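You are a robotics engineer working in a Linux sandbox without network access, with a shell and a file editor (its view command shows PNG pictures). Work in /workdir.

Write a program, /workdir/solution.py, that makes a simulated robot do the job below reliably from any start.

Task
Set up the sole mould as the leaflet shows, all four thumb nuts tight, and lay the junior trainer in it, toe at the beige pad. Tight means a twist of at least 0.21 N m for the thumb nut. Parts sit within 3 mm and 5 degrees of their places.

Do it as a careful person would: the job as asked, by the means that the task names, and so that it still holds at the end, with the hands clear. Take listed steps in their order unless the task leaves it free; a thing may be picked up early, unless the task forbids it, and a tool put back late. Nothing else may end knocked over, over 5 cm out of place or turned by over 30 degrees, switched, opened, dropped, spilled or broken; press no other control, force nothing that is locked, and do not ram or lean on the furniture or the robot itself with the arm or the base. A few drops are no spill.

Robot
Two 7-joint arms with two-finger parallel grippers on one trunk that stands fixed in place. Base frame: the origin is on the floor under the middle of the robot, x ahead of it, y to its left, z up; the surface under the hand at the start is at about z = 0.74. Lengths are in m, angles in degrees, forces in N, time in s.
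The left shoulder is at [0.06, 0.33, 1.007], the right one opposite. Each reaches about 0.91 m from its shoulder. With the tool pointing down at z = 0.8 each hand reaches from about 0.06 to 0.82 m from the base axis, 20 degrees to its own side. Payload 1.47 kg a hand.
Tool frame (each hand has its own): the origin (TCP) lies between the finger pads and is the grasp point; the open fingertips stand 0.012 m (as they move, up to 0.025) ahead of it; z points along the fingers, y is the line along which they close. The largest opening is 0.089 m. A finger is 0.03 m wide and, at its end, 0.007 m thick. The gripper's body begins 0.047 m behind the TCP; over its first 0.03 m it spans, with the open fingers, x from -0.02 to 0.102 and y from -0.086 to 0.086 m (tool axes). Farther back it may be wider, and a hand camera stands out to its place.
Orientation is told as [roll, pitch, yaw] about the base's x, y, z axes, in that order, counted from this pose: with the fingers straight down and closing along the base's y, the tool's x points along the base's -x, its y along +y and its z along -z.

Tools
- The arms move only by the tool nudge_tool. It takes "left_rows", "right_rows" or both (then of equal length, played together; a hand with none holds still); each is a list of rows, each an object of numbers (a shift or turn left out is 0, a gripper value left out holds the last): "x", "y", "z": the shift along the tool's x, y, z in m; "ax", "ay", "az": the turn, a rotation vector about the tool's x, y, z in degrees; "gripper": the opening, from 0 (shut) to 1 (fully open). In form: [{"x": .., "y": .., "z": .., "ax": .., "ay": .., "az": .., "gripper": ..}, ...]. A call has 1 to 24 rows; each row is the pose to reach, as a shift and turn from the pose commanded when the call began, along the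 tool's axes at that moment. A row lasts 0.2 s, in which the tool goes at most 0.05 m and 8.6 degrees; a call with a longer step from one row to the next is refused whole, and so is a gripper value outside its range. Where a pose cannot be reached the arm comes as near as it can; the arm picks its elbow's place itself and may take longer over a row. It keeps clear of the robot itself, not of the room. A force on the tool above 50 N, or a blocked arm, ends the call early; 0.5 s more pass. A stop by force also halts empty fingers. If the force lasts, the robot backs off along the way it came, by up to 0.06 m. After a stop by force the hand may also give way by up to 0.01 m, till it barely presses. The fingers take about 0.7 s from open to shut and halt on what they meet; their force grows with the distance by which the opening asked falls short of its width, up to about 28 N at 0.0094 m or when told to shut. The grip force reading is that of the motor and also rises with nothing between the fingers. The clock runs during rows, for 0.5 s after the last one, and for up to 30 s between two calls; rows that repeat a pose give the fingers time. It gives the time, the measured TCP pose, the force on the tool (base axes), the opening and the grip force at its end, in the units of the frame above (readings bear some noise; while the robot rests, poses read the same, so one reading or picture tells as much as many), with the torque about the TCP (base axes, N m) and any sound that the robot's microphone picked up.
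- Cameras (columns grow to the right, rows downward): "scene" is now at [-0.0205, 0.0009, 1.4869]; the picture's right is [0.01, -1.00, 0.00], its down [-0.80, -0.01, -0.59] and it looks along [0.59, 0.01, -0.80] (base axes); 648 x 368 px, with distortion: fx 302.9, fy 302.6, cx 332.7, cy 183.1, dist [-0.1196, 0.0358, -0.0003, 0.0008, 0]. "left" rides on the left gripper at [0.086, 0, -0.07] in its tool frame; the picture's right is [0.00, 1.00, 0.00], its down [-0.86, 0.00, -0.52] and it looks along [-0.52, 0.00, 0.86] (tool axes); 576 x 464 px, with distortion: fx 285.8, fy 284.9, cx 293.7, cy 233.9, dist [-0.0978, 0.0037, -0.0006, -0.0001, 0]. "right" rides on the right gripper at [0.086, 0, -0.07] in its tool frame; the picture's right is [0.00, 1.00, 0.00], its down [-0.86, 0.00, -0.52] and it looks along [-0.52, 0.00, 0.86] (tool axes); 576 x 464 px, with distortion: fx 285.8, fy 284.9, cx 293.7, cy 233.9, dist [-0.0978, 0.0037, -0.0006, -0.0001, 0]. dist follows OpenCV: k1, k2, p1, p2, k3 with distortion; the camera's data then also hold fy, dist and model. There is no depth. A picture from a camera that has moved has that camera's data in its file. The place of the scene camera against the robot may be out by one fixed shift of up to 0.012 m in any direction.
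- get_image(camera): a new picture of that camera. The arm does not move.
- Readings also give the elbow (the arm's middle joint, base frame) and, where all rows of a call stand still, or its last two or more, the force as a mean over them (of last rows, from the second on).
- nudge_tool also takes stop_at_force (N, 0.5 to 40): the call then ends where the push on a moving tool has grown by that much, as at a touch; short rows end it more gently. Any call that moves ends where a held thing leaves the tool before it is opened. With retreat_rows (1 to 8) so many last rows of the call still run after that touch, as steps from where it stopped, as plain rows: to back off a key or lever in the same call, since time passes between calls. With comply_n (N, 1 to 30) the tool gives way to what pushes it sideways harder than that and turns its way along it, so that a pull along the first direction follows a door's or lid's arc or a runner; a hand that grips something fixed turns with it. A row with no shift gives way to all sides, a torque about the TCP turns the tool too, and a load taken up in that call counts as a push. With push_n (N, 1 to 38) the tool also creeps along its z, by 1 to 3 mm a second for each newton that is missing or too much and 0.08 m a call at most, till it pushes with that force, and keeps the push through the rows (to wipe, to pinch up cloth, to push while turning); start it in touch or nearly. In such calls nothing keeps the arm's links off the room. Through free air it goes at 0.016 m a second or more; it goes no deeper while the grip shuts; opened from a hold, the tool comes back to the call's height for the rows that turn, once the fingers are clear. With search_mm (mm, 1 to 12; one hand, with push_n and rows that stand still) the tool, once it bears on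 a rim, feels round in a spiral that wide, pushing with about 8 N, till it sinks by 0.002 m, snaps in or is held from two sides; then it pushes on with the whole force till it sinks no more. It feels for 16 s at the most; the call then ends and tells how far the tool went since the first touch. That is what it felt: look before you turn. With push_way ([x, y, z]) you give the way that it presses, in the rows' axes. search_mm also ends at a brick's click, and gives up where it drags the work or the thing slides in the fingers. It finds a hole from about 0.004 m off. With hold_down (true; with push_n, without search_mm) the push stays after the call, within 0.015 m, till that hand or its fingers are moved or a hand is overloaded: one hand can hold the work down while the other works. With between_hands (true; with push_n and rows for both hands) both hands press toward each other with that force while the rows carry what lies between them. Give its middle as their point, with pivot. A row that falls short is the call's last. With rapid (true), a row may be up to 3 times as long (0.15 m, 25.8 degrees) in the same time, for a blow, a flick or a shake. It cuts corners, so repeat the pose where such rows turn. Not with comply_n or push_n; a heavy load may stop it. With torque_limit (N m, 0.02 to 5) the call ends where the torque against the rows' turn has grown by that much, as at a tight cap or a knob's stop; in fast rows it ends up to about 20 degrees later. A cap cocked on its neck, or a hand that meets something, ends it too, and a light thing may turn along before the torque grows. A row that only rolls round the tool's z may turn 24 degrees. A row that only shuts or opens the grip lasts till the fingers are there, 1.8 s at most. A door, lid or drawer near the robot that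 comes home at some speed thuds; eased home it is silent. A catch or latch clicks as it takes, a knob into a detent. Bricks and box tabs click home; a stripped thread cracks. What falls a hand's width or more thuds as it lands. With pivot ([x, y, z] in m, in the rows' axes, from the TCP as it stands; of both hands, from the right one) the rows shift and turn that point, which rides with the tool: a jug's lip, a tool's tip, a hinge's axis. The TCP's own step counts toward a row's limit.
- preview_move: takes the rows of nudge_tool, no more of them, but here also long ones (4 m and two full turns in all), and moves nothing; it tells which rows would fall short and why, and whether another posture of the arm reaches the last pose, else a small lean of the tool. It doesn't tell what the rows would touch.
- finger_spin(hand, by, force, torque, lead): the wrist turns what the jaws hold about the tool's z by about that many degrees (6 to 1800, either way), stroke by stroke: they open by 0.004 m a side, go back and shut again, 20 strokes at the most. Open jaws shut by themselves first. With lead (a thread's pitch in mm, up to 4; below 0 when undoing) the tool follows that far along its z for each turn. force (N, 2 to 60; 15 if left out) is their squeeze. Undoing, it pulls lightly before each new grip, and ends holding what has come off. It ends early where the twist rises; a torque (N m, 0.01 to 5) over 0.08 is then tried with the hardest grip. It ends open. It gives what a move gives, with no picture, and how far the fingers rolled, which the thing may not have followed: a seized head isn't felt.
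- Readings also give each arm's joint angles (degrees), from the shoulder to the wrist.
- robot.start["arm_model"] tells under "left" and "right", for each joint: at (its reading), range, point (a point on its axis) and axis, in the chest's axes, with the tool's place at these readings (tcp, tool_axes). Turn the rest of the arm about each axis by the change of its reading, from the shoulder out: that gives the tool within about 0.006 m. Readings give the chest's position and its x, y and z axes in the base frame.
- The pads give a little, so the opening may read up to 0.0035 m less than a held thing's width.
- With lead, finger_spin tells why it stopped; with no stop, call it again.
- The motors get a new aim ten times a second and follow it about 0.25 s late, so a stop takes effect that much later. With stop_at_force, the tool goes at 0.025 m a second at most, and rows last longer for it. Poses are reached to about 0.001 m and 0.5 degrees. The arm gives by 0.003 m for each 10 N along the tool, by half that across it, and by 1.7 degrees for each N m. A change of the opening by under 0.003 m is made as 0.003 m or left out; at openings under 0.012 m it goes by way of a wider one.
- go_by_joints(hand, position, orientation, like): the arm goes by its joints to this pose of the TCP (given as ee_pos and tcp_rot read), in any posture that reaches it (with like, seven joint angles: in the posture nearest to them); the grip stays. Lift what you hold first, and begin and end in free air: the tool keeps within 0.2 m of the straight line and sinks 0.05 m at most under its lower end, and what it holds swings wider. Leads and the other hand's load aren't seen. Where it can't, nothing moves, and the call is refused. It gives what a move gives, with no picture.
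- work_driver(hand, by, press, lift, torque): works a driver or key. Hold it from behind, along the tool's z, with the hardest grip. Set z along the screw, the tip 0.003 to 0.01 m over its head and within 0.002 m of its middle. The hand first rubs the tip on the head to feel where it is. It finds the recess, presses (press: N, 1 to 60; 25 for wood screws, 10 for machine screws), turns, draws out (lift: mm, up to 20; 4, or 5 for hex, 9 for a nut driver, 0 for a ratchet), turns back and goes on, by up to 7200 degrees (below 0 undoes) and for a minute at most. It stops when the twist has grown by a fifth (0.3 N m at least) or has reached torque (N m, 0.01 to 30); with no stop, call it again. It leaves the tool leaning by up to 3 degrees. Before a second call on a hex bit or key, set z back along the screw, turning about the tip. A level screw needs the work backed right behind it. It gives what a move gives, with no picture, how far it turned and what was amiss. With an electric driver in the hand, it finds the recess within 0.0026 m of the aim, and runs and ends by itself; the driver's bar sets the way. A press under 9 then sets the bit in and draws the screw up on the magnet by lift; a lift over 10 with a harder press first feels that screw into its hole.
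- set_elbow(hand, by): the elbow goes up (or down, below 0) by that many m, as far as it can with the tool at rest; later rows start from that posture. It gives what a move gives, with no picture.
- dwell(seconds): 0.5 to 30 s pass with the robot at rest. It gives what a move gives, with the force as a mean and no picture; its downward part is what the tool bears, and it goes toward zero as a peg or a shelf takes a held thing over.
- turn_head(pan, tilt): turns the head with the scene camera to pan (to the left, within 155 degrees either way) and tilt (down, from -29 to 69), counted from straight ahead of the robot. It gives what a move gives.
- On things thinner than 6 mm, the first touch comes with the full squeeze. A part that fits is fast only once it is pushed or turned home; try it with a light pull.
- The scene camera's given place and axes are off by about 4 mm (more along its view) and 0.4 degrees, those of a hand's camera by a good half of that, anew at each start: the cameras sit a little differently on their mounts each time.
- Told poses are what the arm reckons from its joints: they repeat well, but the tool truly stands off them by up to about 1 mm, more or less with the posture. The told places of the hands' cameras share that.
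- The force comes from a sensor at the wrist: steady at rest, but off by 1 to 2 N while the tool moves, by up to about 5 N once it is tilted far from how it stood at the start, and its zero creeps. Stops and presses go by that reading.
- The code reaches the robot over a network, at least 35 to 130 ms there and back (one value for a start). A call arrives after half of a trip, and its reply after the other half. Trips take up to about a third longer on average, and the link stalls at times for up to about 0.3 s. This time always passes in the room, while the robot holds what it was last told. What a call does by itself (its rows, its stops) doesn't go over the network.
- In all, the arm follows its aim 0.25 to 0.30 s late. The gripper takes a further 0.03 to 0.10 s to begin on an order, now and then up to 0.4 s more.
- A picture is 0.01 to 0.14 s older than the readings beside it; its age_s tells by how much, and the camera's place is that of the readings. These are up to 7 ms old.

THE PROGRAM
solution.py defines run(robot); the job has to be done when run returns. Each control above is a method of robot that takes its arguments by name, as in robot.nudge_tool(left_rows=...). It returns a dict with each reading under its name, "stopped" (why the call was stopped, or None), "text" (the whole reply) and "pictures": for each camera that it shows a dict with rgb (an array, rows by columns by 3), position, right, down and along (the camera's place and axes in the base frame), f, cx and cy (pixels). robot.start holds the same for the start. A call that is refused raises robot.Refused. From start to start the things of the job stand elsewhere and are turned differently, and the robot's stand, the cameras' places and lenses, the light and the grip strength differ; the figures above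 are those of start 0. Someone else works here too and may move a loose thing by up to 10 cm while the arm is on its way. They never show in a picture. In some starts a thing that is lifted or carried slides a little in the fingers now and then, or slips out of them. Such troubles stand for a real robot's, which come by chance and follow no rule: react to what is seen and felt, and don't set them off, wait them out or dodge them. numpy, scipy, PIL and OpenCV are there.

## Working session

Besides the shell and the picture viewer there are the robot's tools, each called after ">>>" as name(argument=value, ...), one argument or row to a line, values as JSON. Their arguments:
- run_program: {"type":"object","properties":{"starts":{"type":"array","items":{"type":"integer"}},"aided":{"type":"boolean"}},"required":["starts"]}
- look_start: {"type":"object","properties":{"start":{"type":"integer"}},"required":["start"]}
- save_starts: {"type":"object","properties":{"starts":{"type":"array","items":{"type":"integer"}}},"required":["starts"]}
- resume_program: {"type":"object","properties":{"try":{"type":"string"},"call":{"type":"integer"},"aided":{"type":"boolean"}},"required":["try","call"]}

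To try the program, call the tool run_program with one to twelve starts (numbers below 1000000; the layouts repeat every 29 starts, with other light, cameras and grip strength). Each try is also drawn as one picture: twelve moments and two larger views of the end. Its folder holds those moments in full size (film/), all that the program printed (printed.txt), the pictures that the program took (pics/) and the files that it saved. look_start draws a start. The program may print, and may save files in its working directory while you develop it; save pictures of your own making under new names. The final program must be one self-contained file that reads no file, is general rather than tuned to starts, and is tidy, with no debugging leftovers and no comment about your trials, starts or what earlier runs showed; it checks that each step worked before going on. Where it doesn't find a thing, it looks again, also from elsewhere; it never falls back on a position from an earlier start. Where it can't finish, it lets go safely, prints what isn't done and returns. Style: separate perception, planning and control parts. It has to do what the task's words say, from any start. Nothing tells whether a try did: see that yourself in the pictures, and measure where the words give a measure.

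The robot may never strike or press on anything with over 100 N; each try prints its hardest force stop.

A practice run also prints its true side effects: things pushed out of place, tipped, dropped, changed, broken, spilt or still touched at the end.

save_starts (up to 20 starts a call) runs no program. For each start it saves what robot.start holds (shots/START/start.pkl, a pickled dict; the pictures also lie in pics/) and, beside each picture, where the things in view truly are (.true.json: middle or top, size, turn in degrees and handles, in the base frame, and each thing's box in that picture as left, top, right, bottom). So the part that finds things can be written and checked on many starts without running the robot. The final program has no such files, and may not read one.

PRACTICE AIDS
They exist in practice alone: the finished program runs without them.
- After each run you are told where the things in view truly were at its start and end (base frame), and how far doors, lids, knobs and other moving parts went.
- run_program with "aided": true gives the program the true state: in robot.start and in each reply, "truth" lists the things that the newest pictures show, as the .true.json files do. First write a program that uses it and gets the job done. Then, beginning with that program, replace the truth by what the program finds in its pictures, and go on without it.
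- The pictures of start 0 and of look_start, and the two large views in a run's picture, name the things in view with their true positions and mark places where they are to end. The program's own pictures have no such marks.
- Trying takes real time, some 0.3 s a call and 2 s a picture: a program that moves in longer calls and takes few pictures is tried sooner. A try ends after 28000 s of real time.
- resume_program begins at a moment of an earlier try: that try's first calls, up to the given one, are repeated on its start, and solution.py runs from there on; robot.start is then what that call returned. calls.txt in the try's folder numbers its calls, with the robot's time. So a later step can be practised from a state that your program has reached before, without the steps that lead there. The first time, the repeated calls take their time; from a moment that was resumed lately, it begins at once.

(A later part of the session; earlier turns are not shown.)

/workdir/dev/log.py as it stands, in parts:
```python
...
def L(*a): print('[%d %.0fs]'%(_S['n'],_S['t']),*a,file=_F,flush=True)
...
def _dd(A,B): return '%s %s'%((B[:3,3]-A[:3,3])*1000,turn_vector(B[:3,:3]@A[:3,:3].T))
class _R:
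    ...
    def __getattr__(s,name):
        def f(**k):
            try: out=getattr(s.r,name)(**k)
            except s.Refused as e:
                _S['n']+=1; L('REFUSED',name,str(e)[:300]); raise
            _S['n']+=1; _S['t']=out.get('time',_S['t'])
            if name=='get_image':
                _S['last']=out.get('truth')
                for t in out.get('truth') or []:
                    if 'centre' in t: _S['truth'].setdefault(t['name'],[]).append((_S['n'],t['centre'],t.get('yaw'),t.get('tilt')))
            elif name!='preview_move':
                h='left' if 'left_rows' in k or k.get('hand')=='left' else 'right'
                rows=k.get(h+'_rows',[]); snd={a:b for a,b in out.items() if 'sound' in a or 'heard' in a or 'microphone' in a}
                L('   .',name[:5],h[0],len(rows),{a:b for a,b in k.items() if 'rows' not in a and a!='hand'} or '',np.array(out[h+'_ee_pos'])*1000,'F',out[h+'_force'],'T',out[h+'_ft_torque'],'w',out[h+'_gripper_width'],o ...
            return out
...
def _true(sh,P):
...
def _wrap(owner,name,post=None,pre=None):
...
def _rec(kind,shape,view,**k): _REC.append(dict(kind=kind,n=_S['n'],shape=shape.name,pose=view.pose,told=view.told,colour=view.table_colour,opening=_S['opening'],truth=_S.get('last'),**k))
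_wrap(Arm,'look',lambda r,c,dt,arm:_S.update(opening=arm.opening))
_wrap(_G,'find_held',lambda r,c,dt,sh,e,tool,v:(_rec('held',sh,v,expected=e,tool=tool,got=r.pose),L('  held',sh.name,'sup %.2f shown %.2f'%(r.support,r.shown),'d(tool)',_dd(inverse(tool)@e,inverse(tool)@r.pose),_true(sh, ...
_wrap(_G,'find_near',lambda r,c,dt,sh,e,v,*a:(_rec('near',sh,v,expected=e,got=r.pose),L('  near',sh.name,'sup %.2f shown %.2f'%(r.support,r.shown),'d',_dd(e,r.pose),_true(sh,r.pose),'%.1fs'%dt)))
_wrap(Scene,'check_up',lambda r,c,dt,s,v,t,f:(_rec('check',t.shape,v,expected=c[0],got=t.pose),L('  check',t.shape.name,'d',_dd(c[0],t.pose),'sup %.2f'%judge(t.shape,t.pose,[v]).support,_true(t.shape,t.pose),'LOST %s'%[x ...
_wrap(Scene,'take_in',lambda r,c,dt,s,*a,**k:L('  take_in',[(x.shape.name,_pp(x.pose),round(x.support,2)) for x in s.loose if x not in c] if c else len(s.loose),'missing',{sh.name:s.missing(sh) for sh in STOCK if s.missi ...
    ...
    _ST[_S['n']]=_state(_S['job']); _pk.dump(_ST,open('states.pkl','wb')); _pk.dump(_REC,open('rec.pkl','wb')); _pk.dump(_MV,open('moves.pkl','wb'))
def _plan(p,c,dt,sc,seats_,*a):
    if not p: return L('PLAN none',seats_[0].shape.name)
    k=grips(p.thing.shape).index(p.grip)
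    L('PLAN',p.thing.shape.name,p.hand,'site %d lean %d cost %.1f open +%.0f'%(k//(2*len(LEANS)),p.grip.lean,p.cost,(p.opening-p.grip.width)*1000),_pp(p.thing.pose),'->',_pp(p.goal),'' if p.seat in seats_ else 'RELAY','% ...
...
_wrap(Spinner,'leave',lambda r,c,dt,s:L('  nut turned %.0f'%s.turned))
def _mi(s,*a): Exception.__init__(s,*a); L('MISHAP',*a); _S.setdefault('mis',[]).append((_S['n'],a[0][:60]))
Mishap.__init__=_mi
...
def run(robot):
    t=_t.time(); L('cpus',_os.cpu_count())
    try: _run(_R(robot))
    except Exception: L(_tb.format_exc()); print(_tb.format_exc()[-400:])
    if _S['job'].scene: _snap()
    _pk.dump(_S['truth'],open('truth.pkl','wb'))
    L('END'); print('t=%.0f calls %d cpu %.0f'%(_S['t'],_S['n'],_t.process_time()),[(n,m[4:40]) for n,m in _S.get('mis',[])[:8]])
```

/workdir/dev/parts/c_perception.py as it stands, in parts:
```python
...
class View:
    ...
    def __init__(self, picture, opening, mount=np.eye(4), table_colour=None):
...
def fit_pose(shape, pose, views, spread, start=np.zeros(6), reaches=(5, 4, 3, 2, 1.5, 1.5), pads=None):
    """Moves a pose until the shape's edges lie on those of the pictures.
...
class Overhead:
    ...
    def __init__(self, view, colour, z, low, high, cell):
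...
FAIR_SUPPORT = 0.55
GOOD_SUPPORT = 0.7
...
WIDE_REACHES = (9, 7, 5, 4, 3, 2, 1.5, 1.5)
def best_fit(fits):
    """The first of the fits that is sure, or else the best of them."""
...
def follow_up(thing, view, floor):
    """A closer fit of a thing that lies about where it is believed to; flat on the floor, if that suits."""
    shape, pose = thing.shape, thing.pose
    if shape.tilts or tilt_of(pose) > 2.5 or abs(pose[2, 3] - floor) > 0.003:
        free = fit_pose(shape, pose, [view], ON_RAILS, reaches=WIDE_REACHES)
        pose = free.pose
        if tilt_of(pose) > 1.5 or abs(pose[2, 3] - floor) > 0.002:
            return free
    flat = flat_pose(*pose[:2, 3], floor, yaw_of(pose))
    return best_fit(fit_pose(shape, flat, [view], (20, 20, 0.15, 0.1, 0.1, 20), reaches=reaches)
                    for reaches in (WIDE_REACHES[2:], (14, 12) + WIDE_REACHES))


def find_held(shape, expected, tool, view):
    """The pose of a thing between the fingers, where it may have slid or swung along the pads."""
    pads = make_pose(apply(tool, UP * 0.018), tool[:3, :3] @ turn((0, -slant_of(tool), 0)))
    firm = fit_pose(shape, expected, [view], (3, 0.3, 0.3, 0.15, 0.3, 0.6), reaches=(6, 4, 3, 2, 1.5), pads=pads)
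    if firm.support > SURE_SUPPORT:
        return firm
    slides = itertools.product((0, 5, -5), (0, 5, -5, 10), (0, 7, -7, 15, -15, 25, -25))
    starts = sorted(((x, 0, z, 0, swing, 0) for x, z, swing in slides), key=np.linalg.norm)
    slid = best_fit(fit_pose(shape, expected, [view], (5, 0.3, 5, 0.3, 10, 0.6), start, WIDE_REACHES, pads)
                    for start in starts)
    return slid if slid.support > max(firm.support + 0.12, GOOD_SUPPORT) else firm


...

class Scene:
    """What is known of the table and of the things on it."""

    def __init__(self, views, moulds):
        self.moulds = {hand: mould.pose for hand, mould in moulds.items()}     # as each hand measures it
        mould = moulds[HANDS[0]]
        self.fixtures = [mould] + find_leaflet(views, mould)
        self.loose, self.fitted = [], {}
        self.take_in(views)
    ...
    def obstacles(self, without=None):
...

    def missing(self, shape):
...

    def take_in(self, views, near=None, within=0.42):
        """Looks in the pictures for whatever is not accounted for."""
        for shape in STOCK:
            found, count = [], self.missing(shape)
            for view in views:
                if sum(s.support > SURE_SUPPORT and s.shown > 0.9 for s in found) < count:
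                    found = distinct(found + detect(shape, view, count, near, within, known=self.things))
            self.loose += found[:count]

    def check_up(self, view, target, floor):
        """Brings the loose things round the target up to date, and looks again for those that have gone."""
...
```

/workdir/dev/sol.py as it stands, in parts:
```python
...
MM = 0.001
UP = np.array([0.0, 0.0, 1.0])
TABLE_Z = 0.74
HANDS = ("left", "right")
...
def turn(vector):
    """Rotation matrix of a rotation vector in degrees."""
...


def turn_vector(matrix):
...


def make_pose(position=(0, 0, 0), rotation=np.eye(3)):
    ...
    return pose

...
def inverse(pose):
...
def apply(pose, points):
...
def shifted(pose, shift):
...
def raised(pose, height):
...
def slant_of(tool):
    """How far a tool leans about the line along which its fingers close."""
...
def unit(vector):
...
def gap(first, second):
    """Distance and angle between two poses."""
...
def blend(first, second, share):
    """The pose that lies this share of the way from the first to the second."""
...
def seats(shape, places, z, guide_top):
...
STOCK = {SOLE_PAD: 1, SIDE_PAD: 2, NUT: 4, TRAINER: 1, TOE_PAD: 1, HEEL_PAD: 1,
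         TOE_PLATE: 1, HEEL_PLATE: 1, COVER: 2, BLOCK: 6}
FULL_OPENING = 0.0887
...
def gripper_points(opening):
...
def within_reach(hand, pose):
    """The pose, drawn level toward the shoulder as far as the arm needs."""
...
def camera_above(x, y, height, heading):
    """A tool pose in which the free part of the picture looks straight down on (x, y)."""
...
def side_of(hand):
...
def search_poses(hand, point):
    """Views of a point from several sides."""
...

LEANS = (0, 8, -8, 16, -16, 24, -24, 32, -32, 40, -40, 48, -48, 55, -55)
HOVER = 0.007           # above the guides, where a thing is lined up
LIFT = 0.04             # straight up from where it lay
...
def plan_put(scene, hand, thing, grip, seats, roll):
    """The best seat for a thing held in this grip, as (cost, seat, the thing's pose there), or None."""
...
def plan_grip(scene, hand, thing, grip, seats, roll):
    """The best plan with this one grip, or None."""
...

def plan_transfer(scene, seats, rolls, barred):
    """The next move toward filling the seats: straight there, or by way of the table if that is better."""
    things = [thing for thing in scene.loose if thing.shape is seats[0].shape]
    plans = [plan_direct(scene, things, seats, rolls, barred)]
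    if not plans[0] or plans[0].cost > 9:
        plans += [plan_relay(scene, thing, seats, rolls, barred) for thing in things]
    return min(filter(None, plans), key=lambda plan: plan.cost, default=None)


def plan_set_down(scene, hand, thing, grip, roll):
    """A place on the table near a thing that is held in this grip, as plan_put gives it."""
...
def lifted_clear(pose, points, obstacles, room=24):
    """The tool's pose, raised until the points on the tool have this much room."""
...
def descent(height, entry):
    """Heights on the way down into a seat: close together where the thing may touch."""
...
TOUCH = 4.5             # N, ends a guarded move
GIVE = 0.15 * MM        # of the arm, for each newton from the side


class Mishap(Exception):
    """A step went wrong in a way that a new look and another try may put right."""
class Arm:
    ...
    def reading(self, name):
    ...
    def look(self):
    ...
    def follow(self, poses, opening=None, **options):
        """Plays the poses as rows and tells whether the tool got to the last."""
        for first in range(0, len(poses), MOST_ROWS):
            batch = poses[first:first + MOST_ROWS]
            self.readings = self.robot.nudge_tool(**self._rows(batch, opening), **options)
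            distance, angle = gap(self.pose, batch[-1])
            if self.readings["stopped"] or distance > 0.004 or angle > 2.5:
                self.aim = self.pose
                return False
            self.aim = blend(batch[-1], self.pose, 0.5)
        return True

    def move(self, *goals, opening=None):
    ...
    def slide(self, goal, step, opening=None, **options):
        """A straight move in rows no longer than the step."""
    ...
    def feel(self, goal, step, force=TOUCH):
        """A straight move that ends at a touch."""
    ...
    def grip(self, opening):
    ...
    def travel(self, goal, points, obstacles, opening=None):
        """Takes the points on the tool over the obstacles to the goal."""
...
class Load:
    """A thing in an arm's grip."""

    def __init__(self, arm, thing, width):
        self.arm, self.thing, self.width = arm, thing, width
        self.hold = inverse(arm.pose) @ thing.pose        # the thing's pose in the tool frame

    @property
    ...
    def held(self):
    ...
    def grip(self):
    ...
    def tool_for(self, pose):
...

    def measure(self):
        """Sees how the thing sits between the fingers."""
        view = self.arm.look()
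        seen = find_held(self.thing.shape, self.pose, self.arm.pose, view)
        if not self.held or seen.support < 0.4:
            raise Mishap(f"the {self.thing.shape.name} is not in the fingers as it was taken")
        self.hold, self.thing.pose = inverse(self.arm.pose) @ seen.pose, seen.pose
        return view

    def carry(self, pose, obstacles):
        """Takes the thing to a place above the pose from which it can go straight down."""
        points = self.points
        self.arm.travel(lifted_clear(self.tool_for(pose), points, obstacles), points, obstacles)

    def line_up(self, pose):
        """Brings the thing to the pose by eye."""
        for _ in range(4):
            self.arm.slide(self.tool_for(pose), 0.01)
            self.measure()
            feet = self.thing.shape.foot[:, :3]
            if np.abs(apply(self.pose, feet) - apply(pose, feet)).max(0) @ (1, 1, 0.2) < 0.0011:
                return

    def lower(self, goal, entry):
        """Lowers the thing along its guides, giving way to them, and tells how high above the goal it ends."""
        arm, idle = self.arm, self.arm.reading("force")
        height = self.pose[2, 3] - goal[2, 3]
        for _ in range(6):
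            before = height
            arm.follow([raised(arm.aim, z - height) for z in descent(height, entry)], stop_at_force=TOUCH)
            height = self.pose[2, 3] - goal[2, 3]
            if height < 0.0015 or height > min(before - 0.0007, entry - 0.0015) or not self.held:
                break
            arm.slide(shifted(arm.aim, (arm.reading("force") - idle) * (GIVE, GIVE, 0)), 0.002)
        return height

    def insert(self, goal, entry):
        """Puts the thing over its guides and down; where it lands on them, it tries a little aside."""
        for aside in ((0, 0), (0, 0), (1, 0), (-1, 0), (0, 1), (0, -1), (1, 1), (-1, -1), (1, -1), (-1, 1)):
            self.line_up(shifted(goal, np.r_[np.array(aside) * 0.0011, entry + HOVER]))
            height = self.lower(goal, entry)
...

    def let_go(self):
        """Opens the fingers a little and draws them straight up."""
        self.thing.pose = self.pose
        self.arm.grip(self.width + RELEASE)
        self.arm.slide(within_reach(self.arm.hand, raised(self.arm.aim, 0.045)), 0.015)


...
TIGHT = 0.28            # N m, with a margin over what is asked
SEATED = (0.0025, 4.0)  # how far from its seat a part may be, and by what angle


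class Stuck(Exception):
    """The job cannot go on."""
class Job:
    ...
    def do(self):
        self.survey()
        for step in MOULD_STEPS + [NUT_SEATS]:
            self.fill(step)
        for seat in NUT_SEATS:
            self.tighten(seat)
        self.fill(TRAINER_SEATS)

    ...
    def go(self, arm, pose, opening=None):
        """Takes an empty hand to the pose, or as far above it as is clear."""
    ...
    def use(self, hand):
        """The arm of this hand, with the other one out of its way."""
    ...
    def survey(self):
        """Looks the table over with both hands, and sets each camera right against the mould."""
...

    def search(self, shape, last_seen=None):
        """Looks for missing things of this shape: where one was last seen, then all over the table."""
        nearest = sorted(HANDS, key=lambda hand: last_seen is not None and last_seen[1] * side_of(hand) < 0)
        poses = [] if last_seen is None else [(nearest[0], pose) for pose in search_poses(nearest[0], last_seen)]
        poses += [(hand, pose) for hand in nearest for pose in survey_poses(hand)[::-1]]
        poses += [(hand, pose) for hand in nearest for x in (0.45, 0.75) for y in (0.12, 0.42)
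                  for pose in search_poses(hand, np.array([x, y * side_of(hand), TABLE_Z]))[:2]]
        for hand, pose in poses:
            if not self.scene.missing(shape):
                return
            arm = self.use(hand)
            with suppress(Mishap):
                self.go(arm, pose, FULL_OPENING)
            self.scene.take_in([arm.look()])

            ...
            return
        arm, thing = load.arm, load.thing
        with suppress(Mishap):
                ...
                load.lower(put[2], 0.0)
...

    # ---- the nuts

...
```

```bash
cd /workdir/dev && python3 - <<'E'
import re
p='parts/c_perception.py'; s=open(p).read()
a=s.index('def find_held('); b=s.index('class Scene:')
s=s[:a]+'''def stray(shape, pose, other):
    """How far the thing's rim is, at the most, from where it would be in the other pose."""
    rim = shape.edges[:shape.rim_count, :3] * (1, 1, 0)
    return min(np.linalg.norm(apply(pose, rim) - apply(alike, rim), axis=1).max()
               for alike in (shape.alike(other) if shape.symmetry else [make_pose(other[:3, 3], pose[:3, :3])]))


def find_held(shape, taken, tool, view):
    """A thing between the fingers, and whether it has slid or swung from the pose it was taken in."""
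    pads = make_pose(apply(tool, UP * 0.018), tool[:3, :3] @ turn((0, -slant_of(tool), 0)))
    droop = 12 * shape.extent
    firm = fit_pose(shape, taken, [view], (1, 0.6, 0.15, 0.2, droop, 1.5), reaches=(5, 4, 3, 2, 1.5), pads=pads)
    if firm.support > GOOD_SUPPORT and abs((firm.place - taken[:3, 3]) @ pads[:3, 0]) < 0.0018:
        return firm, False
    slides = itertools.product((0, 5, -5), (0, 3, 6, 10, -4), (0, 7, -7, 15, -15, 25, -25))
    starts = sorted(((x, 0, z, 0, swing, 0) for x, z, swing in slides),
                    key=lambda start: np.linalg.norm(np.multiply(start, (3, 0, 1, 0, 0.5, 0))))
    slid = best_fit(fit_pose(shape, taken, [view], (1, 0.6, 5, 0.2, 8, 1.5), start, WIDE_REACHES, pads)
                    for start in starts)
    return (slid, True) if slid.support > max(firm.support - 0.03, FAIR_SUPPORT) else (firm, False)


def find_resting(shape, pose, views):
    """The thing, if it rests in this pose or within the play of a seat; otherwise None."""
    fit = fit_pose(shape, pose, views, (1.5, 1.5, 0.15 + 6 * shape.extent, 0.2, 0.2, 2), reaches=(5, 4, 3, 2, 1.5))
    near = np.linalg.norm(fit.place - pose[:3, 3]) < 0.003 and gap(fit.pose, pose)[1] < 4.5
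    return fit if near and fit.support > FAIR_SUPPORT else None


def find_about(shape, pose, views):
    """From views at several angles, a thing that is roughly at this pose but may be higher or askew."""
    starts = [(0, 0, z, x, y, 0) for x, y in ((0, 0), (7, 0), (-7, 0), (0, 7), (0, -7)) for z in (0, 5, -5, 10)]
    return best_fit(fit_pose(shape, pose, views, (8, 8, 8, 8, 8, 8), start, WIDE_REACHES) for start in starts)


'''+s[b:]
s=s.replace('''    return best_fit(fit_pose(shape, flat, [view], (20, 20, 0.15, 0.1, 0.1, 20), reaches=reaches)
                    for reaches in (WIDE_REACHES[2:], (14, 12) + WIDE_REACHES))''','''    return best_fit(fit_pose(shape, flat, [view], (20, 20, 0.1 + 5 * shape.extent, 0.1, 0.1, 20), reaches=reaches)
                    for reaches in (WIDE_REACHES[2:], (14, 12) + WIDE_REACHES))''')
s=s.replace('''    def take_in(self, views, near=None, within=0.42):''','''    def fit(self, thing, seat, pose):
        if thing in self.loose:
            self.loose.remove(thing)
        thing.pose, self.fitted[seat] = pose, thing

    def check_seats(self, view, hand, seats):
        """Takes note of missing things that turn out to be in their seats."""
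        for seat in seats:
            if self.missing(seat.shape) and seat not in self.fitted:
                pose = self.moulds[hand] @ seat.pose
                thing = find_resting(seat.shape, pose, [view])
                if thing and thing.support > GOOD_SUPPORT and thing.shown > 0.6:
                    self.fit(thing, seat, pose)

    def take_in(self, views, near=None, within=0.42):''')
open(p,'w').write(s)

p='parts/f_control.py'; s=open(p).read()
s=s.replace('''GIVE = 0.15 * MM        # of the arm, for each newton from the side
''','')
s=s.replace("self.aim = blend(batch[-1], self.pose, 0.5)","self.aim = blend(batch[-1], self.pose, 0.3)")
s=s.replace('''    def __init__(self, arm, thing, width):
        self.arm, self.thing, self.width = arm, thing, width
        self.hold = inverse(arm.pose) @ thing.pose        # the thing's pose in the tool frame
''','''    def __init__(self, arm, plan):
        self.arm, self.thing, self.width = arm, plan.thing, plan.grip.width
        miss = inverse(arm.pose) @ plan.pick      # closing fingers take up all of it but that along the pads
        miss = make_pose(miss[:3, 3] * (1, 0, 1), turn(turn_vector(miss) * (0, 1, 0)))
        self.hold = self.taken = miss @ inverse(plan.grip.pose)       # the thing's pose in the tool frame
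''')
a=s.index('    def measure(self):'); b=s.index('    def let_go(self):')
s=s[:a]+'''    def measure(self):
        """Sees how the thing sits between the fingers, and tells whether it has slid."""
        tool = self.arm.pose
        seen, slid = find_held(self.thing.shape, tool @ self.taken, tool, self.arm.look())
        if not self.held or seen.support < 0.4:
            raise Mishap(f"the {self.thing.shape.name} is not in the fingers as it was taken")
        self.hold, self.thing.pose = inverse(tool) @ seen.pose, seen.pose
        if slid:
            self.taken = self.hold
        return slid

    def carry(self, pose, obstacles):
        """Takes the thing to a place above the pose from which it can go straight down."""
        points = self.points
        self.arm.travel(lifted_clear(self.tool_for(pose), points, obstacles), points, obstacles)

    def lower(self, goal, entry):
        """Lowers the thing along its guides, giving way to them, and tells how high above the goal it ends."""
        arm, idle = self.arm, self.arm.reading("force")
        height = self.pose[2, 3] - goal[2, 3]
        for _ in range(5):
            arm.follow([raised(arm.aim, z - height) for z in descent(height, entry)], stop_at_force=TOUCH)
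            height, push = self.pose[2, 3] - goal[2, 3], (arm.reading("force") - idle) * (1, 1, 0)
            if not 0.0018 < height < entry or np.linalg.norm(push) < 0.6 or not self.held:
                break
            arm.slide(shifted(arm.aim, unit(push) * 0.0007 + UP * 0.001), 0.002)
            height = self.pose[2, 3] - goal[2, 3]
        return height

    def insert(self, goal, entry):
        """Puts the thing over its guides and down; where it lands on them, it tries a little aside."""
        across = self.tool_for(goal)[:3, 1]
        along = np.cross(across, UP)
        for x, y in ((0, 0), (1, 0), (-1, 0), (0, 1), (0, -1), (2, 0), (-2, 0), (0, 0)):
            aside = 0.0011 * (x * along + y * across)
            self.arm.slide(self.tool_for(shifted(goal, aside + UP * (entry + HOVER))), 0.01)
            height = self.lower(goal, entry)
            self.measure()
            if max(height, stray(self.thing.shape, self.pose, goal) - 0.002) < max(entry - 0.005, 0.003):
                return
            if height > entry + 0.004:
                break
            self.arm.slide(raised(self.arm.aim, entry + HOVER - height), 0.01)
        raise Mishap(f"the {self.thing.shape.name} does not go in")

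'''+s[b:]
open(p,'w').write(s)

p='parts/e_planner.py'; s=open(p).read()
s=s.replace('''def plan_transfer(scene, seats, rolls, barred):''','''def plan_transfer(scene, seats, rolls, barred, choosy):''')
s=s.replace("if not plans[0] or plans[0].cost > 9:","if not plans[0] or choosy and plans[0].cost > 9:")
open(p,'w').write(s)

p='parts/g_job.py'; s=open(p).read()
s=s.replace('''SEATED = (0.0025, 4.0)  # how far from its seat a part may be, and by what angle
''','')
s=s.replace('''        self.survey()
        for step''','''        self.survey()
        for shape in STOCK:
            self.search(shape)
        for step''')
a=s.index('    def search(self'); b=s.index('    # ---- the nuts')
s=s[:a]+'''    def look_round(self, hand, poses):
        """Pictures from those of the poses that the hand gets to."""
        for pose in poses:
            arm = self.use(hand)
            with suppress(Mishap):
                self.go(arm, pose, FULL_OPENING)
            yield arm.look()

    def search(self, shape, last_seen=None, seats=()):
        """Looks for missing things of this shape: where one was last seen, then all over the table."""
        hands = sorted(HANDS, key=lambda hand: last_seen is not None and last_seen[1] * side_of(hand) < 0)
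        tours = [] if last_seen is None else [(hands[0], search_poses(hands[0], last_seen))]
        tours += [(hand, table_poses(hand, close)) for close in (False, True) for hand in hands]
        for hand, poses in tours:
            for view in self.look_round(hand, itertools.takewhile(lambda _: self.scene.missing(shape), poses)):
                self.scene.check_seats(view, hand, seats)
                self.scene.take_in([view])

    # ---- moving the parts

    def fill(self, step):
        """Brings things of one kind into all the seats of this step."""
        shape, barred, last_seen, relayed = step[0].shape, set(), None, False
        for _ in range(2 * len(step) + 8):
            self.search(shape, last_seen, step)
            empty = [seat for seat in step if seat not in self.scene.fitted]
            if not empty:
                return
            rolls = {hand: arm.roll for hand, arm in self.arms.items()}
            plan = plan_transfer(self.scene, empty, rolls, barred, choosy=not relayed)
            if not plan:
                raise Stuck(f"no {shape.name} was found that a hand can take")
            relayed = plan.seat not in empty
            try:
                self.transfer(plan, [plan.seat] if relayed else empty, barred)
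            except Mishap:
                self.empty_hand()
            last_seen = plan.thing.place * (1, 1, 0) + UP * TABLE_Z
        raise Stuck(f"a {shape.name} could not be put in")

    def transfer(self, plan, seats, barred):
        """One try at taking a thing to a seat; a grip that does not come off is barred."""
        arm, way = self.use(plan.hand), (plan.hand, plan.thing, plan.grip)
        plan = self.close_in(arm, plan, seats)
        barred.add(way)
        if not plan:
            raise Mishap("there is no room for that grip")
        self.take(arm, plan)
        barred.discard(way)
        seat, goal = self.bring(seats)
        self.load.insert(goal, seat.entry)
        if self.release(goal) and seat.entry:
            self.scene.fit(plan.thing, seat, goal)

    def close_in(self, arm, plan, seats):
        """Brings the open fingers just above the thing, looking on the way; gives the plan as it then is."""
        thing = plan.thing
        for back in (0.06, 0.0):
            above = lifted_clear(plan.pick, gripper_points(plan.opening), self.scene.obstacles())
            self.go(arm, above @ make_pose((0, 0, -back)), plan.opening)
            believed = thing.pose
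            self.scene.check_up(arm.look(), thing, self.scene.moulds[arm.hand][2, 3])
            if thing not in self.scene.loose or gap(thing.pose, believed)[0] > 0.008:
                raise Mishap(f"the {thing.shape.name} has been moved")
            plan = plan_grip(self.scene, arm.hand, thing, plan.grip, seats, arm.roll)
            if not plan:
                break
        return plan

    def take(self, arm, plan):
        name = plan.thing.shape.name
        above = raised(plan.pick, arm.aim[2, 3] - plan.pick[2, 3])
        arm.move(above, opening=plan.opening)
        if not arm.feel(plan.pick, 0.004) and arm.pose[2, 3] - plan.pick[2, 3] > 0.002:
            arm.slide(above, 0.01)
            raise Mishap(f"the fingers met something on the way to the {name}")
        arm.grip(0)
        self.load = Load(arm, plan)
        if not self.load.held:
            raise Mishap(f"the fingers missed the {name}")
        if not arm.slide(raised(arm.aim, LIFT), 0.012) or not self.load.held:
            raise Mishap(f"the {name} did not come up")

    def bring(self, seats):
        """Carries the load over the best of the seats, as it is held."""
        load, arm = self.load, self.load.arm
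        for _ in range(3):
            put = plan_put(self.scene, arm.hand, load.thing, load.grip, seats, arm.roll)
            if not put:
                break
            _, seat, goal = put
            load.carry(raised(goal, seat.entry + HOVER), self.scene.obstacles(without=load.thing))
            if not load.measure():
                return seat, goal
        raise Mishap(f"the {load.thing.shape.name} cannot be put in as it is held")

    def release(self, pose):
        """Lets the load go and tells whether it rests in this pose; if not, finds out where it is."""
        load, self.load = self.load, None
        load.let_go()
        thing, views = load.thing, [load.arm.look()]
        seen = find_resting(thing.shape, pose, views)
        if not seen:
            views += self.look_round(load.arm.hand, search_poses(load.arm.hand, thing.place))
            seen = find_about(thing.shape, thing.pose, views)
        thing.pose = seen.pose
        if seen.support < FAIR_SUPPORT:
            self.scene.loose.remove(thing)
        return seen.support >= FAIR_SUPPORT and stray(thing.shape, seen.pose, pose) < 0.0045

    def empty_hand(self):
        """Lays what the hand still holds on the table, or else notes that it has gone."""
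        load = self.load
        if not load:
            return
        arm, thing, pose = load.arm, load.thing, load.thing.pose
        with suppress(Mishap):
            if load.held and (put := plan_set_down(self.scene, arm.hand, thing, load.grip, arm.roll)):
                pose = put[2]
                load.carry(pose, self.scene.obstacles(without=thing))
                load.lower(pose, 0.0)
        self.release(pose)

'''+s[b:]
open(p,'w').write(s)

p='parts/e_planner.py'; s=open(p).read()
s=s.replace('''LEANS = (''','''def table_poses(hand, close):
    """Views of this hand's half of the table that differ from those of the survey."""
    side = side_of(hand)
    if close:
        return [pose for x in (0.45, 0.75) for y in (0.12, 0.42)
                for pose in search_poses(hand, np.array([x, y * side, TABLE_Z]))[:2]]
    return [within_reach(hand, camera_above(0.62, side * y, 0.38, 70 * side)) for y in (0.62, 0.42, 0.22, 0.04)]


LEANS = (''',1)
open(p,'w').write(s)

p='log.py'; s=open(p).read()
a=s.index("_wrap(_G,'find_held'"); b=s.index("_wrap(Scene,'check_up'")
s=s[:a]+'''_wrap(_G,'find_held',lambda r,c,dt,sh,e,tool,v:(_rec('held',sh,v,expected=e,tool=tool,got=r[0].pose),L('  held',sh.name,'SLID' if r[1] else '','sup %.2f shown %.2f'%(r[0].support,r[0].shown),np.array(r[0].warp),'d(tool)',_dd(inverse(tool)@e,inverse(tool)@r[0].pose),_true(sh,r[0].pose),'%.1fs'%dt)))
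def _rest(r,c,dt,sh,e,v):
    if _S.get('seats'): return
    _rec('near',sh,v[0],expected=e,got=r.pose if r else e); L('  rest',sh.name,*(('sup %.2f shown %.2f'%(r.support,r.shown),'d',_dd(e,r.pose)) if r else ('NONE',)),'goal',_true(sh,e))
_wrap(_G,'find_resting',_rest)
_wrap(Scene,'check_seats',lambda *a:_S.update(seats=0),lambda *a:_S.update(seats=1))
_wrap(_G,'find_about',lambda r,c,dt,sh,e,v:(_rec('about',sh,v[-1],expected=e,got=r.pose),L('  ABOUT',sh.name,'sup %.2f shown %.2f'%(r.support,r.shown),'d',_dd(e,r.pose),_true(sh,r.pose),'%.1fs'%dt)))
'''+s[b:]
s=s.replace("def _plan(p,c,dt,sc,seats_,*a):","def _plan(p,c,dt,sc,seats_,*a,**kw):")
s=s.replace('''def _mi(s,*a): Exception.__init__(s,*a); L('MISHAP',*a); _S.setdefault('mis',[]).append((_S['n'],a[0][:60]))''','''class _Abort(BaseException): pass
_MOST=10
def _mi(s,*a):
    Exception.__init__(s,*a); L('MISHAP',*a); _S.setdefault('mis',[]).append((_S['n'],a[0][:60]))
    if len(_S['mis'])>_MOST or _S['n']>1000: raise _Abort()''')
s=s.replace("except Exception: L(","except BaseException: L(")
s=s.replace("L('   .',name[:5]","_S['n']>1100 and _mi(Exception(),'long'); L('   .',name[:5]")
open(p,'w').write(s)
E
cat > skip.py <<'E'
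# dev: skip a step that fails so that later ones are seen
_fill=Job.fill
def _fill2(self,step):
    try: _fill(self,step)
    except Stuck as e: L('STUCK',e); print('STUCK',e)
Job.fill=_fill2
E
python3 build.py log.py skip.py && python3 -m pyflakes sol.py 2>/dev/null; python3 -c "import sol"; cat t2.py
```

```text
from t_det import *; from mont import mont
np.set_printoptions(precision=2,suppress=True,linewidth=160)
def load(run,say=True):
    L=pickle.load(open(f'/workdir/runs/{run}/views.pkl','rb'))
    V=[(n,h,View(p,r[h+'_gripper_width'])) for n,h,p,r,t in L]
    m=max((x for n,h,v in V[2:3] for x in detect(MOULD,v,least=.4)),key=lambda s:s.support*s.shown).pose
    for hand in HANDS:
        t=time.time()
        mount,M=calibrate([v for n,h,v in V if h==hand and n!='park' and judge(MOULD,m,[v]).shown>0.6],m)
        if say: print(hand,mount[:3,3]*1000,turn_vector(mount),M.place*1000,round(yaw_of(M.pose),2),round(M.support,3),'%.1fs'%(time.time()-t))
        for n,h,v in V:
            if h==hand: v.pose=v.told@mount
    return V,M
def tr(S,s):
    T=[t for t in truth(s) if NAMES.get(t['name']) is S.shape]
    if not T: return ''
    c=apply(S.pose,UP*S.shape.top/2); t=min(T,key=lambda t:np.linalg.norm(c-t['centre']))
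    p=360/max(1,S.shape.symmetry)
    return '%s %.1f tilt %.1f/%s'%((c-t['centre'])*1000,(yaw_of(S.pose)-t['yaw']+p/2)%p-p/2,tilt_of(S.pose),t['tilt'])
if __name__=='__main__':
  for run in sys.argv[1:]: load(run)
```

>>> run_program(
  starts=[0,1,5,13,9,2],
  aided=true,
)

```text
start 0: the program ran to its end; ended at 647 s after 402 calls; force stops 0; side effects: mould toe plate is still touched; picture: runs/010_start0/film.png
truly, at the start (base frame, m): brown sole pad middle [0.495, -0.24, 0.745], turned -90.0 degrees; wall block middle [0.766, 0.233, 0.752], turned 3.0 degrees; wall block middle [0.767, 0.29, 0.752], turned -146.0 degrees; wall block middle [0.889, 0.321, 0.752], turned -23.0 degrees; wall block middle [0.502, 0.534, 0.752], turned -100.0 degrees; wall block middle [0.351, 0.391, 0.752], turned -170.0 degrees; wall block middle [0.833, 0.401, 0.752], turned -77.0 degrees; slotted cover middle [0.759, -0.054, 0.744], turned 175.0 degrees; slotted cover middle [0.623, -0.115, 0.744], turned -102.0 degrees; yellow side pad middle [0.419, -0.109, 0.765], turned -99.0 degrees; yellow side pad middle [0.433, -0.17, 0.765], turned -87.0 degrees; grey heel pad middle [0.397, 0.288, 0.761], turned 179.0 degrees; beige toe pad middle [0.599, 0.27, 0.761], turned -138.0 degrees; heel clamp plate middle [0.441, 0.424, 0.755], turned -92.0 degrees; toe clamp plate middle [0.637, 0.567, 0.743], turned -27.0 degrees; junior trainer middle [0.575, -0.391, 0.791], turned -59.0 degrees
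truly, at the end (base frame, m): brown sole pad middle [0.555, 0.06, 0.763], turned -90.0 degrees; wall block middle [0.512, -0.021, 0.77], turned -90.0 degrees; wall block middle [0.597, 0.141, 0.77], turned -90.0 degrees; wall block middle [0.934, 0.29, 0.752], turned -27.0 degrees; wall block middle [0.554, 0.141, 0.77], turned -90.0 degrees; wall block middle [0.555, -0.021, 0.77], turned 90.0 degrees; wall block middle [0.597, -0.021, 0.77], turned -90.0 degrees; slotted cover middle [0.555, -0.021, 0.786], turned 90.0 degrees; slotted cover middle [0.556, 0.141, 0.786], turned -90.0 degrees; yellow side pad middle [0.555, 0.005, 0.783], turned -90.0 degrees; yellow side pad middle [0.554, 0.114, 0.783], turned -90.0 degrees; grey heel pad middle [0.434, 0.059, 0.779], turned -90.0 degrees; beige toe pad middle [0.676, 0.061, 0.779], turned -90.0 degrees; heel clamp plate middle [0.441, 0.424, 0.755], turned -92.0 degrees; toe clamp plate middle [0.675, 0.629, 0.743], turned -40.0 degrees; junior trainer middle [0.575, -0.391, 0.791], turned -59.0 degrees
STUCK no wall block was found that a hand can take
.py", line 1698, in transfer
    self.take(arm, plan)
    ~~~~~~~~~^^^^^^^^^^^
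  File "solution.py", line 1730, in take
    raise Mishap(f"the fingers missed the {name}")
          ~~~~~~^^^^^^^^^^^^^^^^^^^^^^^^^^^^^^^^^^
  File "solution.py", line 1899, in _mi
    if len(_S['mis'])>_MOST or _S['n']>1000: raise _Abort()
                                             ^^^^^^^^^^^^^^
<run_path>._Abort

t=647 calls 402 cpu 38 [(155, 'wall block has been moved'), (174, 'slotted cover has been moved'), (262, 'grey heel pad is not in the fingers '), (284, 'fingers missed the toe clamp plate'), (302, 'fingers missed the toe clamp plate'), (320, 'fingers missed the toe clamp plate'), (337, 'toe clamp plate did not come up'), (348, 'toe clamp plate did not come up')]

start 1: the program ran to its end; ended at 857 s after 527 calls; force stops 0; side effects: none; picture: runs/010_start1/film.png
truly, at the start (base frame, m): brown sole pad middle [0.483, -0.291, 0.745], turned -93.0 degrees; wall block middle [0.692, 0.318, 0.752], turned 67.0 degrees; wall block middle [0.756, -0.091, 0.752], turned -32.0 degrees; wall block middle [0.743, 0.188, 0.752], turned 126.0 degrees; wall block middle [0.661, 0.481, 0.752], turned 2.0 degrees; wall block middle [0.794, 0.362, 0.752], turned 157.0 degrees; wall block middle [0.674, 0.403, 0.752], turned 47.0 degrees; slotted cover middle [0.631, -0.137, 0.744], turned -91.0 degrees; slotted cover middle [0.655, -0.198, 0.744], turned 89.0 degrees; yellow side pad middle [0.419, -0.143, 0.765], turned -79.0 degrees; yellow side pad middle [0.467, -0.21, 0.765], turned -91.0 degrees; grey heel pad middle [0.443, 0.217, 0.761], turned 93.0 degrees; beige toe pad middle [0.589, 0.211, 0.761], turned -107.0 degrees; heel clamp plate middle [0.395, 0.423, 0.754], turned 83.0 degrees; toe clamp plate middle [0.56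, 0.43, 0.753], turned -17.0 degrees; junior trainer middle [0.471, -0.427, 0.791], turned -77.0 degrees
truly, at the end (base frame, m): brown sole pad middle [0.556, 0.01, 0.763], turned -90.0 degrees; wall block middle [0.554, 0.091, 0.77], turned 90.0 degrees; wall block middle [0.597, -0.071, 0.77], turned -90.0 degrees; wall block middle [0.555, -0.072, 0.77], turned 90.0 degrees; wall block middle [0.514, 0.09, 0.77], turned -90.0 degrees; wall block middle [0.512, -0.071, 0.77], turned 90.0 degrees; wall block middle [0.598, 0.091, 0.77], turned 90.0 degrees; slotted cover middle [0.555, 0.091, 0.786], turned -89.0 degrees; slotted cover middle [0.555, -0.071, 0.786], turned 90.0 degrees; yellow side pad middle [0.555, 0.064, 0.783], turned -90.0 degrees; yellow side pad middle [0.555, -0.044, 0.783], turned -90.0 degrees; grey heel pad middle [0.434, 0.009, 0.779], turned -91.0 degrees; beige toe pad middle [0.676, 0.01, 0.779], turned -90.0 degrees; heel clamp plate middle [0.482, 0.067, 0.802], turned -77.0 degrees; toe clamp plate middle [0.675, 0.01, 0.803], turned -90.0 degrees; junior trainer middle [0.471, -0.427, 0.791], turned -77.0 degrees
 File "solution.py", line 1416, in travel
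    raise Mishap(f"the {self.hand} arm did not get through ({self.readings['stopped']})")
          ~~~~~~^^^^^^^^^^^^^^^^^^^^^^^^^^^^^^^^^^^^^^^^^^^^^^^^^^^^^^^^^^^^^^^^^^^^^^^^^
  File "solution.py", line 1899, in _mi
    if len(_S['mis'])>_MOST or _S['n']>1000: raise _Abort()
                                             ^^^^^^^^^^^^^^
<run_path>._Abort

t=857 calls 527 cpu 60 [(175, 'e is no room for that grip'), (195, 'wall block does not go in'), (298, 'beige toe pad did not come up'), (334, 'grey heel pad did not come up'), (363, 'grey heel pad is not in the fingers '), (382, 'toe clamp plate did not come up'), (401, 'toe clamp plate did not come up'), (420, 'toe clamp plate did not come up')]

start 5: the program ran to its end; ended at 906 s after 528 calls; force stops 2, the hardest at 52 N; side effects: mould heel pad is still touched; mould heel plate is still touched; picture: runs/010_start5/film.png
truly, at the start (base frame, m): brown sole pad middle [0.519, -0.376, 0.745], turned -91.0 degrees; wall block middle [0.71, 0.083, 0.752], turned 91.0 degrees; wall block middle [0.825, 0.301, 0.752], turned -152.0 degrees; wall block middle [0.622, 0.426, 0.752], turned 66.0 degrees; wall block middle [0.736, 0.457, 0.752], turned -159.0 degrees; wall block middle [0.73, 0.249, 0.752], turned 118.0 degrees; wall block middle [0.698, 0.317, 0.752], turned -80.0 degrees; slotted cover middle [0.62, -0.238, 0.744], turned -96.0 degrees; slotted cover middle [0.64, -0.301, 0.744], turned -89.0 degrees; yellow side pad middle [0.422, -0.262, 0.765], turned -93.0 degrees; yellow side pad middle [0.442, -0.304, 0.765], turned -90.0 degrees; grey heel pad middle [0.426, 0.131, 0.761], turned -29.0 degrees; beige toe pad middle [0.589, 0.113, 0.761], turned -72.0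 degrees; heel clamp plate middle [0.424, 0.365, 0.751], turned 134.0 degrees; toe clamp plate middle [0.577, 0.3, 0.755], turned -87.0 degrees; junior trainer middle [0.598, -0.555, 0.791], turned -45.0 degrees
truly, at the end (base frame, m): brown sole pad middle [0.555, -0.09, 0.763], turned -90.0 degrees; wall block middle [0.596, -0.009, 0.77], turned 90.0 degrees; wall block middle [0.512, -0.009, 0.77], turned 90.0 degrees; wall block middle [0.556, -0.009, 0.77], turned -90.0 degrees; slotted cover middle [0.555, -0.009, 0.786], turned -90.0 degrees; slotted cover middle [0.555, -0.171, 0.786], turned -90.0 degrees; yellow side pad middle [0.556, -0.144, 0.783], turned -90.0 degrees; yellow side pad middle [0.556, -0.036, 0.783], turned -90.0 degrees; grey heel pad middle [0.439, -0.09, 0.819], turned -90.0 degrees; beige toe pad middle [0.675, -0.09, 0.779], turned -90.0 degrees; heel clamp plate middle [0.438, -0.079, 0.848], turned -88.0 degrees; toe clamp plate middle [0.676, -0.089, 0.803], turned -90.0 degrees; junior trainer middle [0.598, -0.555, 0.791], turned -45.0 degrees; thumb nut middle [0.696, -0.368, 0.749], turned -8.0 degrees; thumb nut middle [0.805, -0.376, 0.749], turned 138.0 degrees; thumb nut middle [0.859, -0.463, 0.749], turned -5.0 degrees
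STUCK no grey heel pad was found that a hand can take
 File "solution.py", line 1416, in travel
    raise Mishap(f"the {self.hand} arm did not get through ({self.readings['stopped']})")
          ~~~~~~^^^^^^^^^^^^^^^^^^^^^^^^^^^^^^^^^^^^^^^^^^^^^^^^^^^^^^^^^^^^^^^^^^^^^^^^^
  File "solution.py", line 1899, in _mi
    if len(_S['mis'])>_MOST or _S['n']>1000: raise _Abort()
                                             ^^^^^^^^^^^^^^
<run_path>._Abort

t=906 calls 528 cpu 46 [(93, 'left arm did not get through (None)'), (295, 'grey heel pad is not in the fingers '), (393, 'left arm did not get through (stoppe'), (414, 'right arm did not get through (stopp'), (436, 'right arm did not get through (stopp'), (459, 'right arm did not get through (stopp'), (483, 'right arm did not get through (stopp'), (506, 'right arm did not get through (None)')]

start 13: the program ran to its end; ended at 757 s after 484 calls; force stops 3, the hardest at 50 N; side effects: mould heel plate is still touched; picture: runs/010_start13/film.png
truly, at the start (base frame, m): brown sole pad middle [0.527, -0.249, 0.745], turned -90.0 degrees; wall block middle [0.78, 0.284, 0.752], turned 81.0 degrees; wall block middle [0.726, 0.305, 0.752], turned 84.0 degrees; wall block middle [0.518, 0.543, 0.752], turned -145.0 degrees; wall block middle [0.744, 0.212, 0.752], turned 123.0 degrees; wall block middle [0.767, 0.443, 0.752], turned -78.0 degrees; wall block middle [0.731, 0.502, 0.752], turned -76.0 degrees; slotted cover middle [0.671, -0.094, 0.744], turned -89.0 degrees; slotted cover middle [0.675, -0.159, 0.744], turned -88.0 degrees; yellow side pad middle [0.47, -0.083, 0.765], turned -100.0 degrees; yellow side pad middle [0.48, -0.149, 0.765], turned -85.0 degrees; grey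 heel pad middle [0.483, 0.246, 0.761], turned -89.0 degrees; beige toe pad middle [0.614, 0.267, 0.761], turned -89.0 degrees; heel clamp plate middle [0.467, 0.427, 0.755], turned -91.0 degrees; toe clamp plate middle [0.856, 0.54, 0.743], turned -170.0 degrees; junior trainer middle [0.577, -0.422, 0.791], turned 27.0 degrees
truly, at the end (base frame, m): brown sole pad middle [0.605, 0.06, 0.763], turned -90.0 degrees; wall block middle [0.647, 0.141, 0.77], turned 90.0 degrees; wall block middle [0.564, 0.141, 0.77], turned 90.0 degrees; wall block middle [0.563, -0.021, 0.77], turned -90.0 degrees; wall block middle [0.604, -0.021, 0.77], turned 90.0 degrees; wall block middle [0.646, -0.022, 0.77], turned -90.0 degrees; wall block middle [0.605, 0.141, 0.77], turned -90.0 degrees; slotted cover middle [0.605, 0.141, 0.786], turned -90.0 degrees; slotted cover middle [0.605, -0.021, 0.786], turned -90.0 degrees; yellow side pad middle [0.606, 0.006, 0.783], turned -90.0 degrees; yellow side pad middle [0.605, 0.114, 0.783], turned -90.0 degrees; grey heel pad middle [0.483, 0.06, 0.779], turned -90.0 degrees; beige toe pad middle [0.726, 0.06, 0.779], turned -90.0 degrees; heel clamp plate middle [0.485, 0.06, 0.829], turned -89.0 degrees; toe clamp plate middle [0.726, 0.06, 0.803], turned -90.0 degrees; junior trainer middle [0.577, -0.422, 0.791], turned 27.0 degrees
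STUCK a toe clamp plate could not be put in
  ~~~~~~~~~~^^^^^^^
  File "solution.py", line 1745, in bring
    raise Mishap(f"the {load.thing.shape.name} cannot be put in as it is held")
          ~~~~~~^^^^^^^^^^^^^^^^^^^^^^^^^^^^^^^^^^^^^^^^^^^^^^^^^^^^^^^^^^^^^^^
  File "solution.py", line 1899, in _mi
    if len(_S['mis'])>_MOST or _S['n']>1000: raise _Abort()
                                             ^^^^^^^^^^^^^^
<run_path>._Abort

t=757 calls 484 cpu 48 [(141, 'wall block cannot be put in as it is'), (281, 'fingers missed the grey heel pad'), (292, 'grey heel pad did not come up'), (347, 'fingers missed the toe clamp plate'), (361, 'toe clamp plate cannot be put in as '), (374, 'fingers missed the toe clamp plate'), (388, 'toe clamp plate cannot be put in as '), (401, 'fingers missed the toe clamp plate')]

start 9: the program ran to its end; ended at 1303 s after 761 calls; force stops 0; side effects: none; picture: runs/010_start9/film.png
truly, at the start (base frame, m): brown sole pad middle [0.529, -0.241, 0.745], turned -90.0 degrees; wall block middle [0.845, 0.367, 0.752], turned -175.0 degrees; wall block middle [0.746, 0.257, 0.752], turned 57.0 degrees; wall block middle [0.785, 0.2, 0.752], turned -110.0 degrees; wall block middle [0.751, 0.444, 0.752], turned 64.0 degrees; wall block middle [0.725, 0.582, 0.752], turned 161.0 degrees; wall block middle [0.601, 0.525, 0.752], turned -105.0 degrees; slotted cover middle [0.647, -0.086, 0.744], turned -91.0 degrees; slotted cover middle [0.723, -0.165, 0.744], turned -91.0 degrees; yellow side pad middle [0.466, -0.06, 0.765], turned 94.0 degrees; yellow side pad middle [0.471, -0.137, 0.765], turned -94.0 degrees; grey heel pad middle [0.442, 0.278, 0.761], turned -96.0 degrees; beige toe pad middle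 [0.602, 0.263, 0.761], turned -122.0 degrees; heel clamp plate middle [0.464, 0.439, 0.755], turned -93.0 degrees; toe clamp plate middle [0.604, 0.433, 0.755], turned -93.0 degrees; junior trainer middle [0.578, -0.41, 0.791], turned 178.0 degrees
truly, at the end (base frame, m): brown sole pad middle [0.606, 0.06, 0.763], turned -90.0 degrees; wall block middle [0.563, -0.022, 0.77], turned -90.0 degrees; wall block middle [0.604, 0.14, 0.77], turned 90.0 degrees; wall block middle [0.563, 0.14, 0.77], turned -90.0 degrees; wall block middle [0.647, -0.021, 0.77], turned 90.0 degrees; wall block middle [0.604, -0.021, 0.77], turned 90.0 degrees; wall block middle [0.647, 0.14, 0.77], turned -90.0 degrees; slotted cover middle [0.605, 0.14, 0.786], turned -90.0 degrees; slotted cover middle [0.605, -0.021, 0.786], turned -90.0 degrees; yellow side pad middle [0.605, 0.006, 0.783], turned 90.0 degrees; yellow side pad middle [0.606, 0.114, 0.783], turned -90.0 degrees; grey heel pad middle [0.484, 0.06, 0.779], turned -90.0 degrees; beige toe pad middle [0.725, 0.06, 0.779], turned -90.0 degrees; heel clamp plate middle [0.483, 0.06, 0.802], turned -90.0 degrees; toe clamp plate middle [0.725, 0.06, 0.803], turned -90.0 degrees; junior trainer middle [0.578, -0.41, 0.791], turned 178.0 degrees
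94, in transfer
    plan = self.close_in(arm, plan, seats)
  File "solution.py", line 1714, in close_in
    raise Mishap(f"the {thing.shape.name} has been moved")
          ~~~~~~^^^^^^^^^^^^^^^^^^^^^^^^^^^^^^^^^^^^^^^^^^
  File "solution.py", line 1899, in _mi
    if len(_S['mis'])>_MOST or _S['n']>1000: raise _Abort()
                                             ^^^^^^^^^^^^^^
<run_path>._Abort

t=1303 calls 761 cpu 42 [(41, 'e is no room for that grip'), (133, 'wall block has been moved'), (151, 'e is no room for that grip'), (723, 'junior trainer has been moved'), (729, 'junior trainer has been moved'), (735, 'junior trainer has been moved'), (741, 'junior trainer has been moved'), (745, 'junior trainer has been moved')]

start 2: the program ran to its end; ended at 1229 s after 768 calls; force stops 0; side effects: none; picture: runs/010_start2/film.png
truly, at the start (base frame, m): brown sole pad middle [0.474, -0.208, 0.745], turned -100.0 degrees; wall block middle [0.732, 0.274, 0.752], turned -149.0 degrees; wall block middle [0.71, 0.583, 0.752], turned -4.0 degrees; wall block middle [0.771, 0.124, 0.752], turned 27.0 degrees; wall block middle [0.592, 0.585, 0.752], turned -42.0 degrees; wall block middle [0.529, 0.615, 0.752], turned 49.0 degrees; wall block middle [0.754, 0.417, 0.752], turned -101.0 degrees; slotted cover middle [0.627, -0.055, 0.744], turned -96.0 degrees; slotted cover middle [0.628, -0.12, 0.744], turned -91.0 degrees; yellow side pad middle [0.433, -0.042, 0.765], turned -85.0 degrees; yellow side pad middle [0.454, -0.113, 0.765], turned -102.0 degrees; grey heel pad middle [0.417, 0.312, 0.761], turned -77.0 degrees; beige toe pad middle [0.619, 0.286, 0.761], turned 87.0 degrees; heel clamp plate middle [0.41, 0.527, 0.754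], turned 103.0 degrees; toe clamp plate middle [0.593, 0.448, 0.755], turned 27.0 degrees; junior trainer middle [0.546, -0.351, 0.791], turned 103.0 degrees
truly, at the end (base frame, m): brown sole pad middle [0.555, 0.11, 0.763], turned -90.0 degrees; wall block middle [0.513, 0.191, 0.77], turned -90.0 degrees; wall block middle [0.555, 0.029, 0.77], turned -90.0 degrees; wall block middle [0.514, 0.029, 0.77], turned 90.0 degrees; wall block middle [0.554, 0.191, 0.77], turned -90.0 degrees; wall block middle [0.596, 0.029, 0.77], turned 90.0 degrees; wall block middle [0.597, 0.191, 0.77], turned -90.0 degrees; slotted cover middle [0.556, 0.191, 0.786], turned -90.0 degrees; slotted cover middle [0.556, 0.029, 0.786], turned -90.0 degrees; yellow side pad middle [0.555, 0.164, 0.783], turned -90.0 degrees; yellow side pad middle [0.555, 0.056, 0.783], turned -90.0 degrees; grey heel pad middle [0.434, 0.109, 0.779], turned -90.0 degrees; beige toe pad middle [0.676, 0.11, 0.779], turned -90.0 degrees; heel clamp plate middle [0.434, 0.11, 0.802], turned -90.0 degrees; toe clamp plate middle [0.676, 0.109, 0.803], turned -90.0 degrees; junior trainer middle [0.546, -0.351, 0.791], turned 103.0 degrees
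94, in transfer
    plan = self.close_in(arm, plan, seats)
  File "solution.py", line 1714, in close_in
    raise Mishap(f"the {thing.shape.name} has been moved")
          ~~~~~~^^^^^^^^^^^^^^^^^^^^^^^^^^^^^^^^^^^^^^^^^^
  File "solution.py", line 1899, in _mi
    if len(_S['mis'])>_MOST or _S['n']>1000: raise _Abort()
                                             ^^^^^^^^^^^^^^
<run_path>._Abort

t=1229 calls 768 cpu 47 [(161, 'slotted cover has been moved'), (676, 'junior trainer has been moved'), (686, 'junior trainer has been moved'), (696, 'junior trainer has been moved'), (706, 'junior trainer has been moved'), (716, 'junior trainer has been moved'), (726, 'junior trainer has been moved'), (736, 'junior trainer has been moved')]
```

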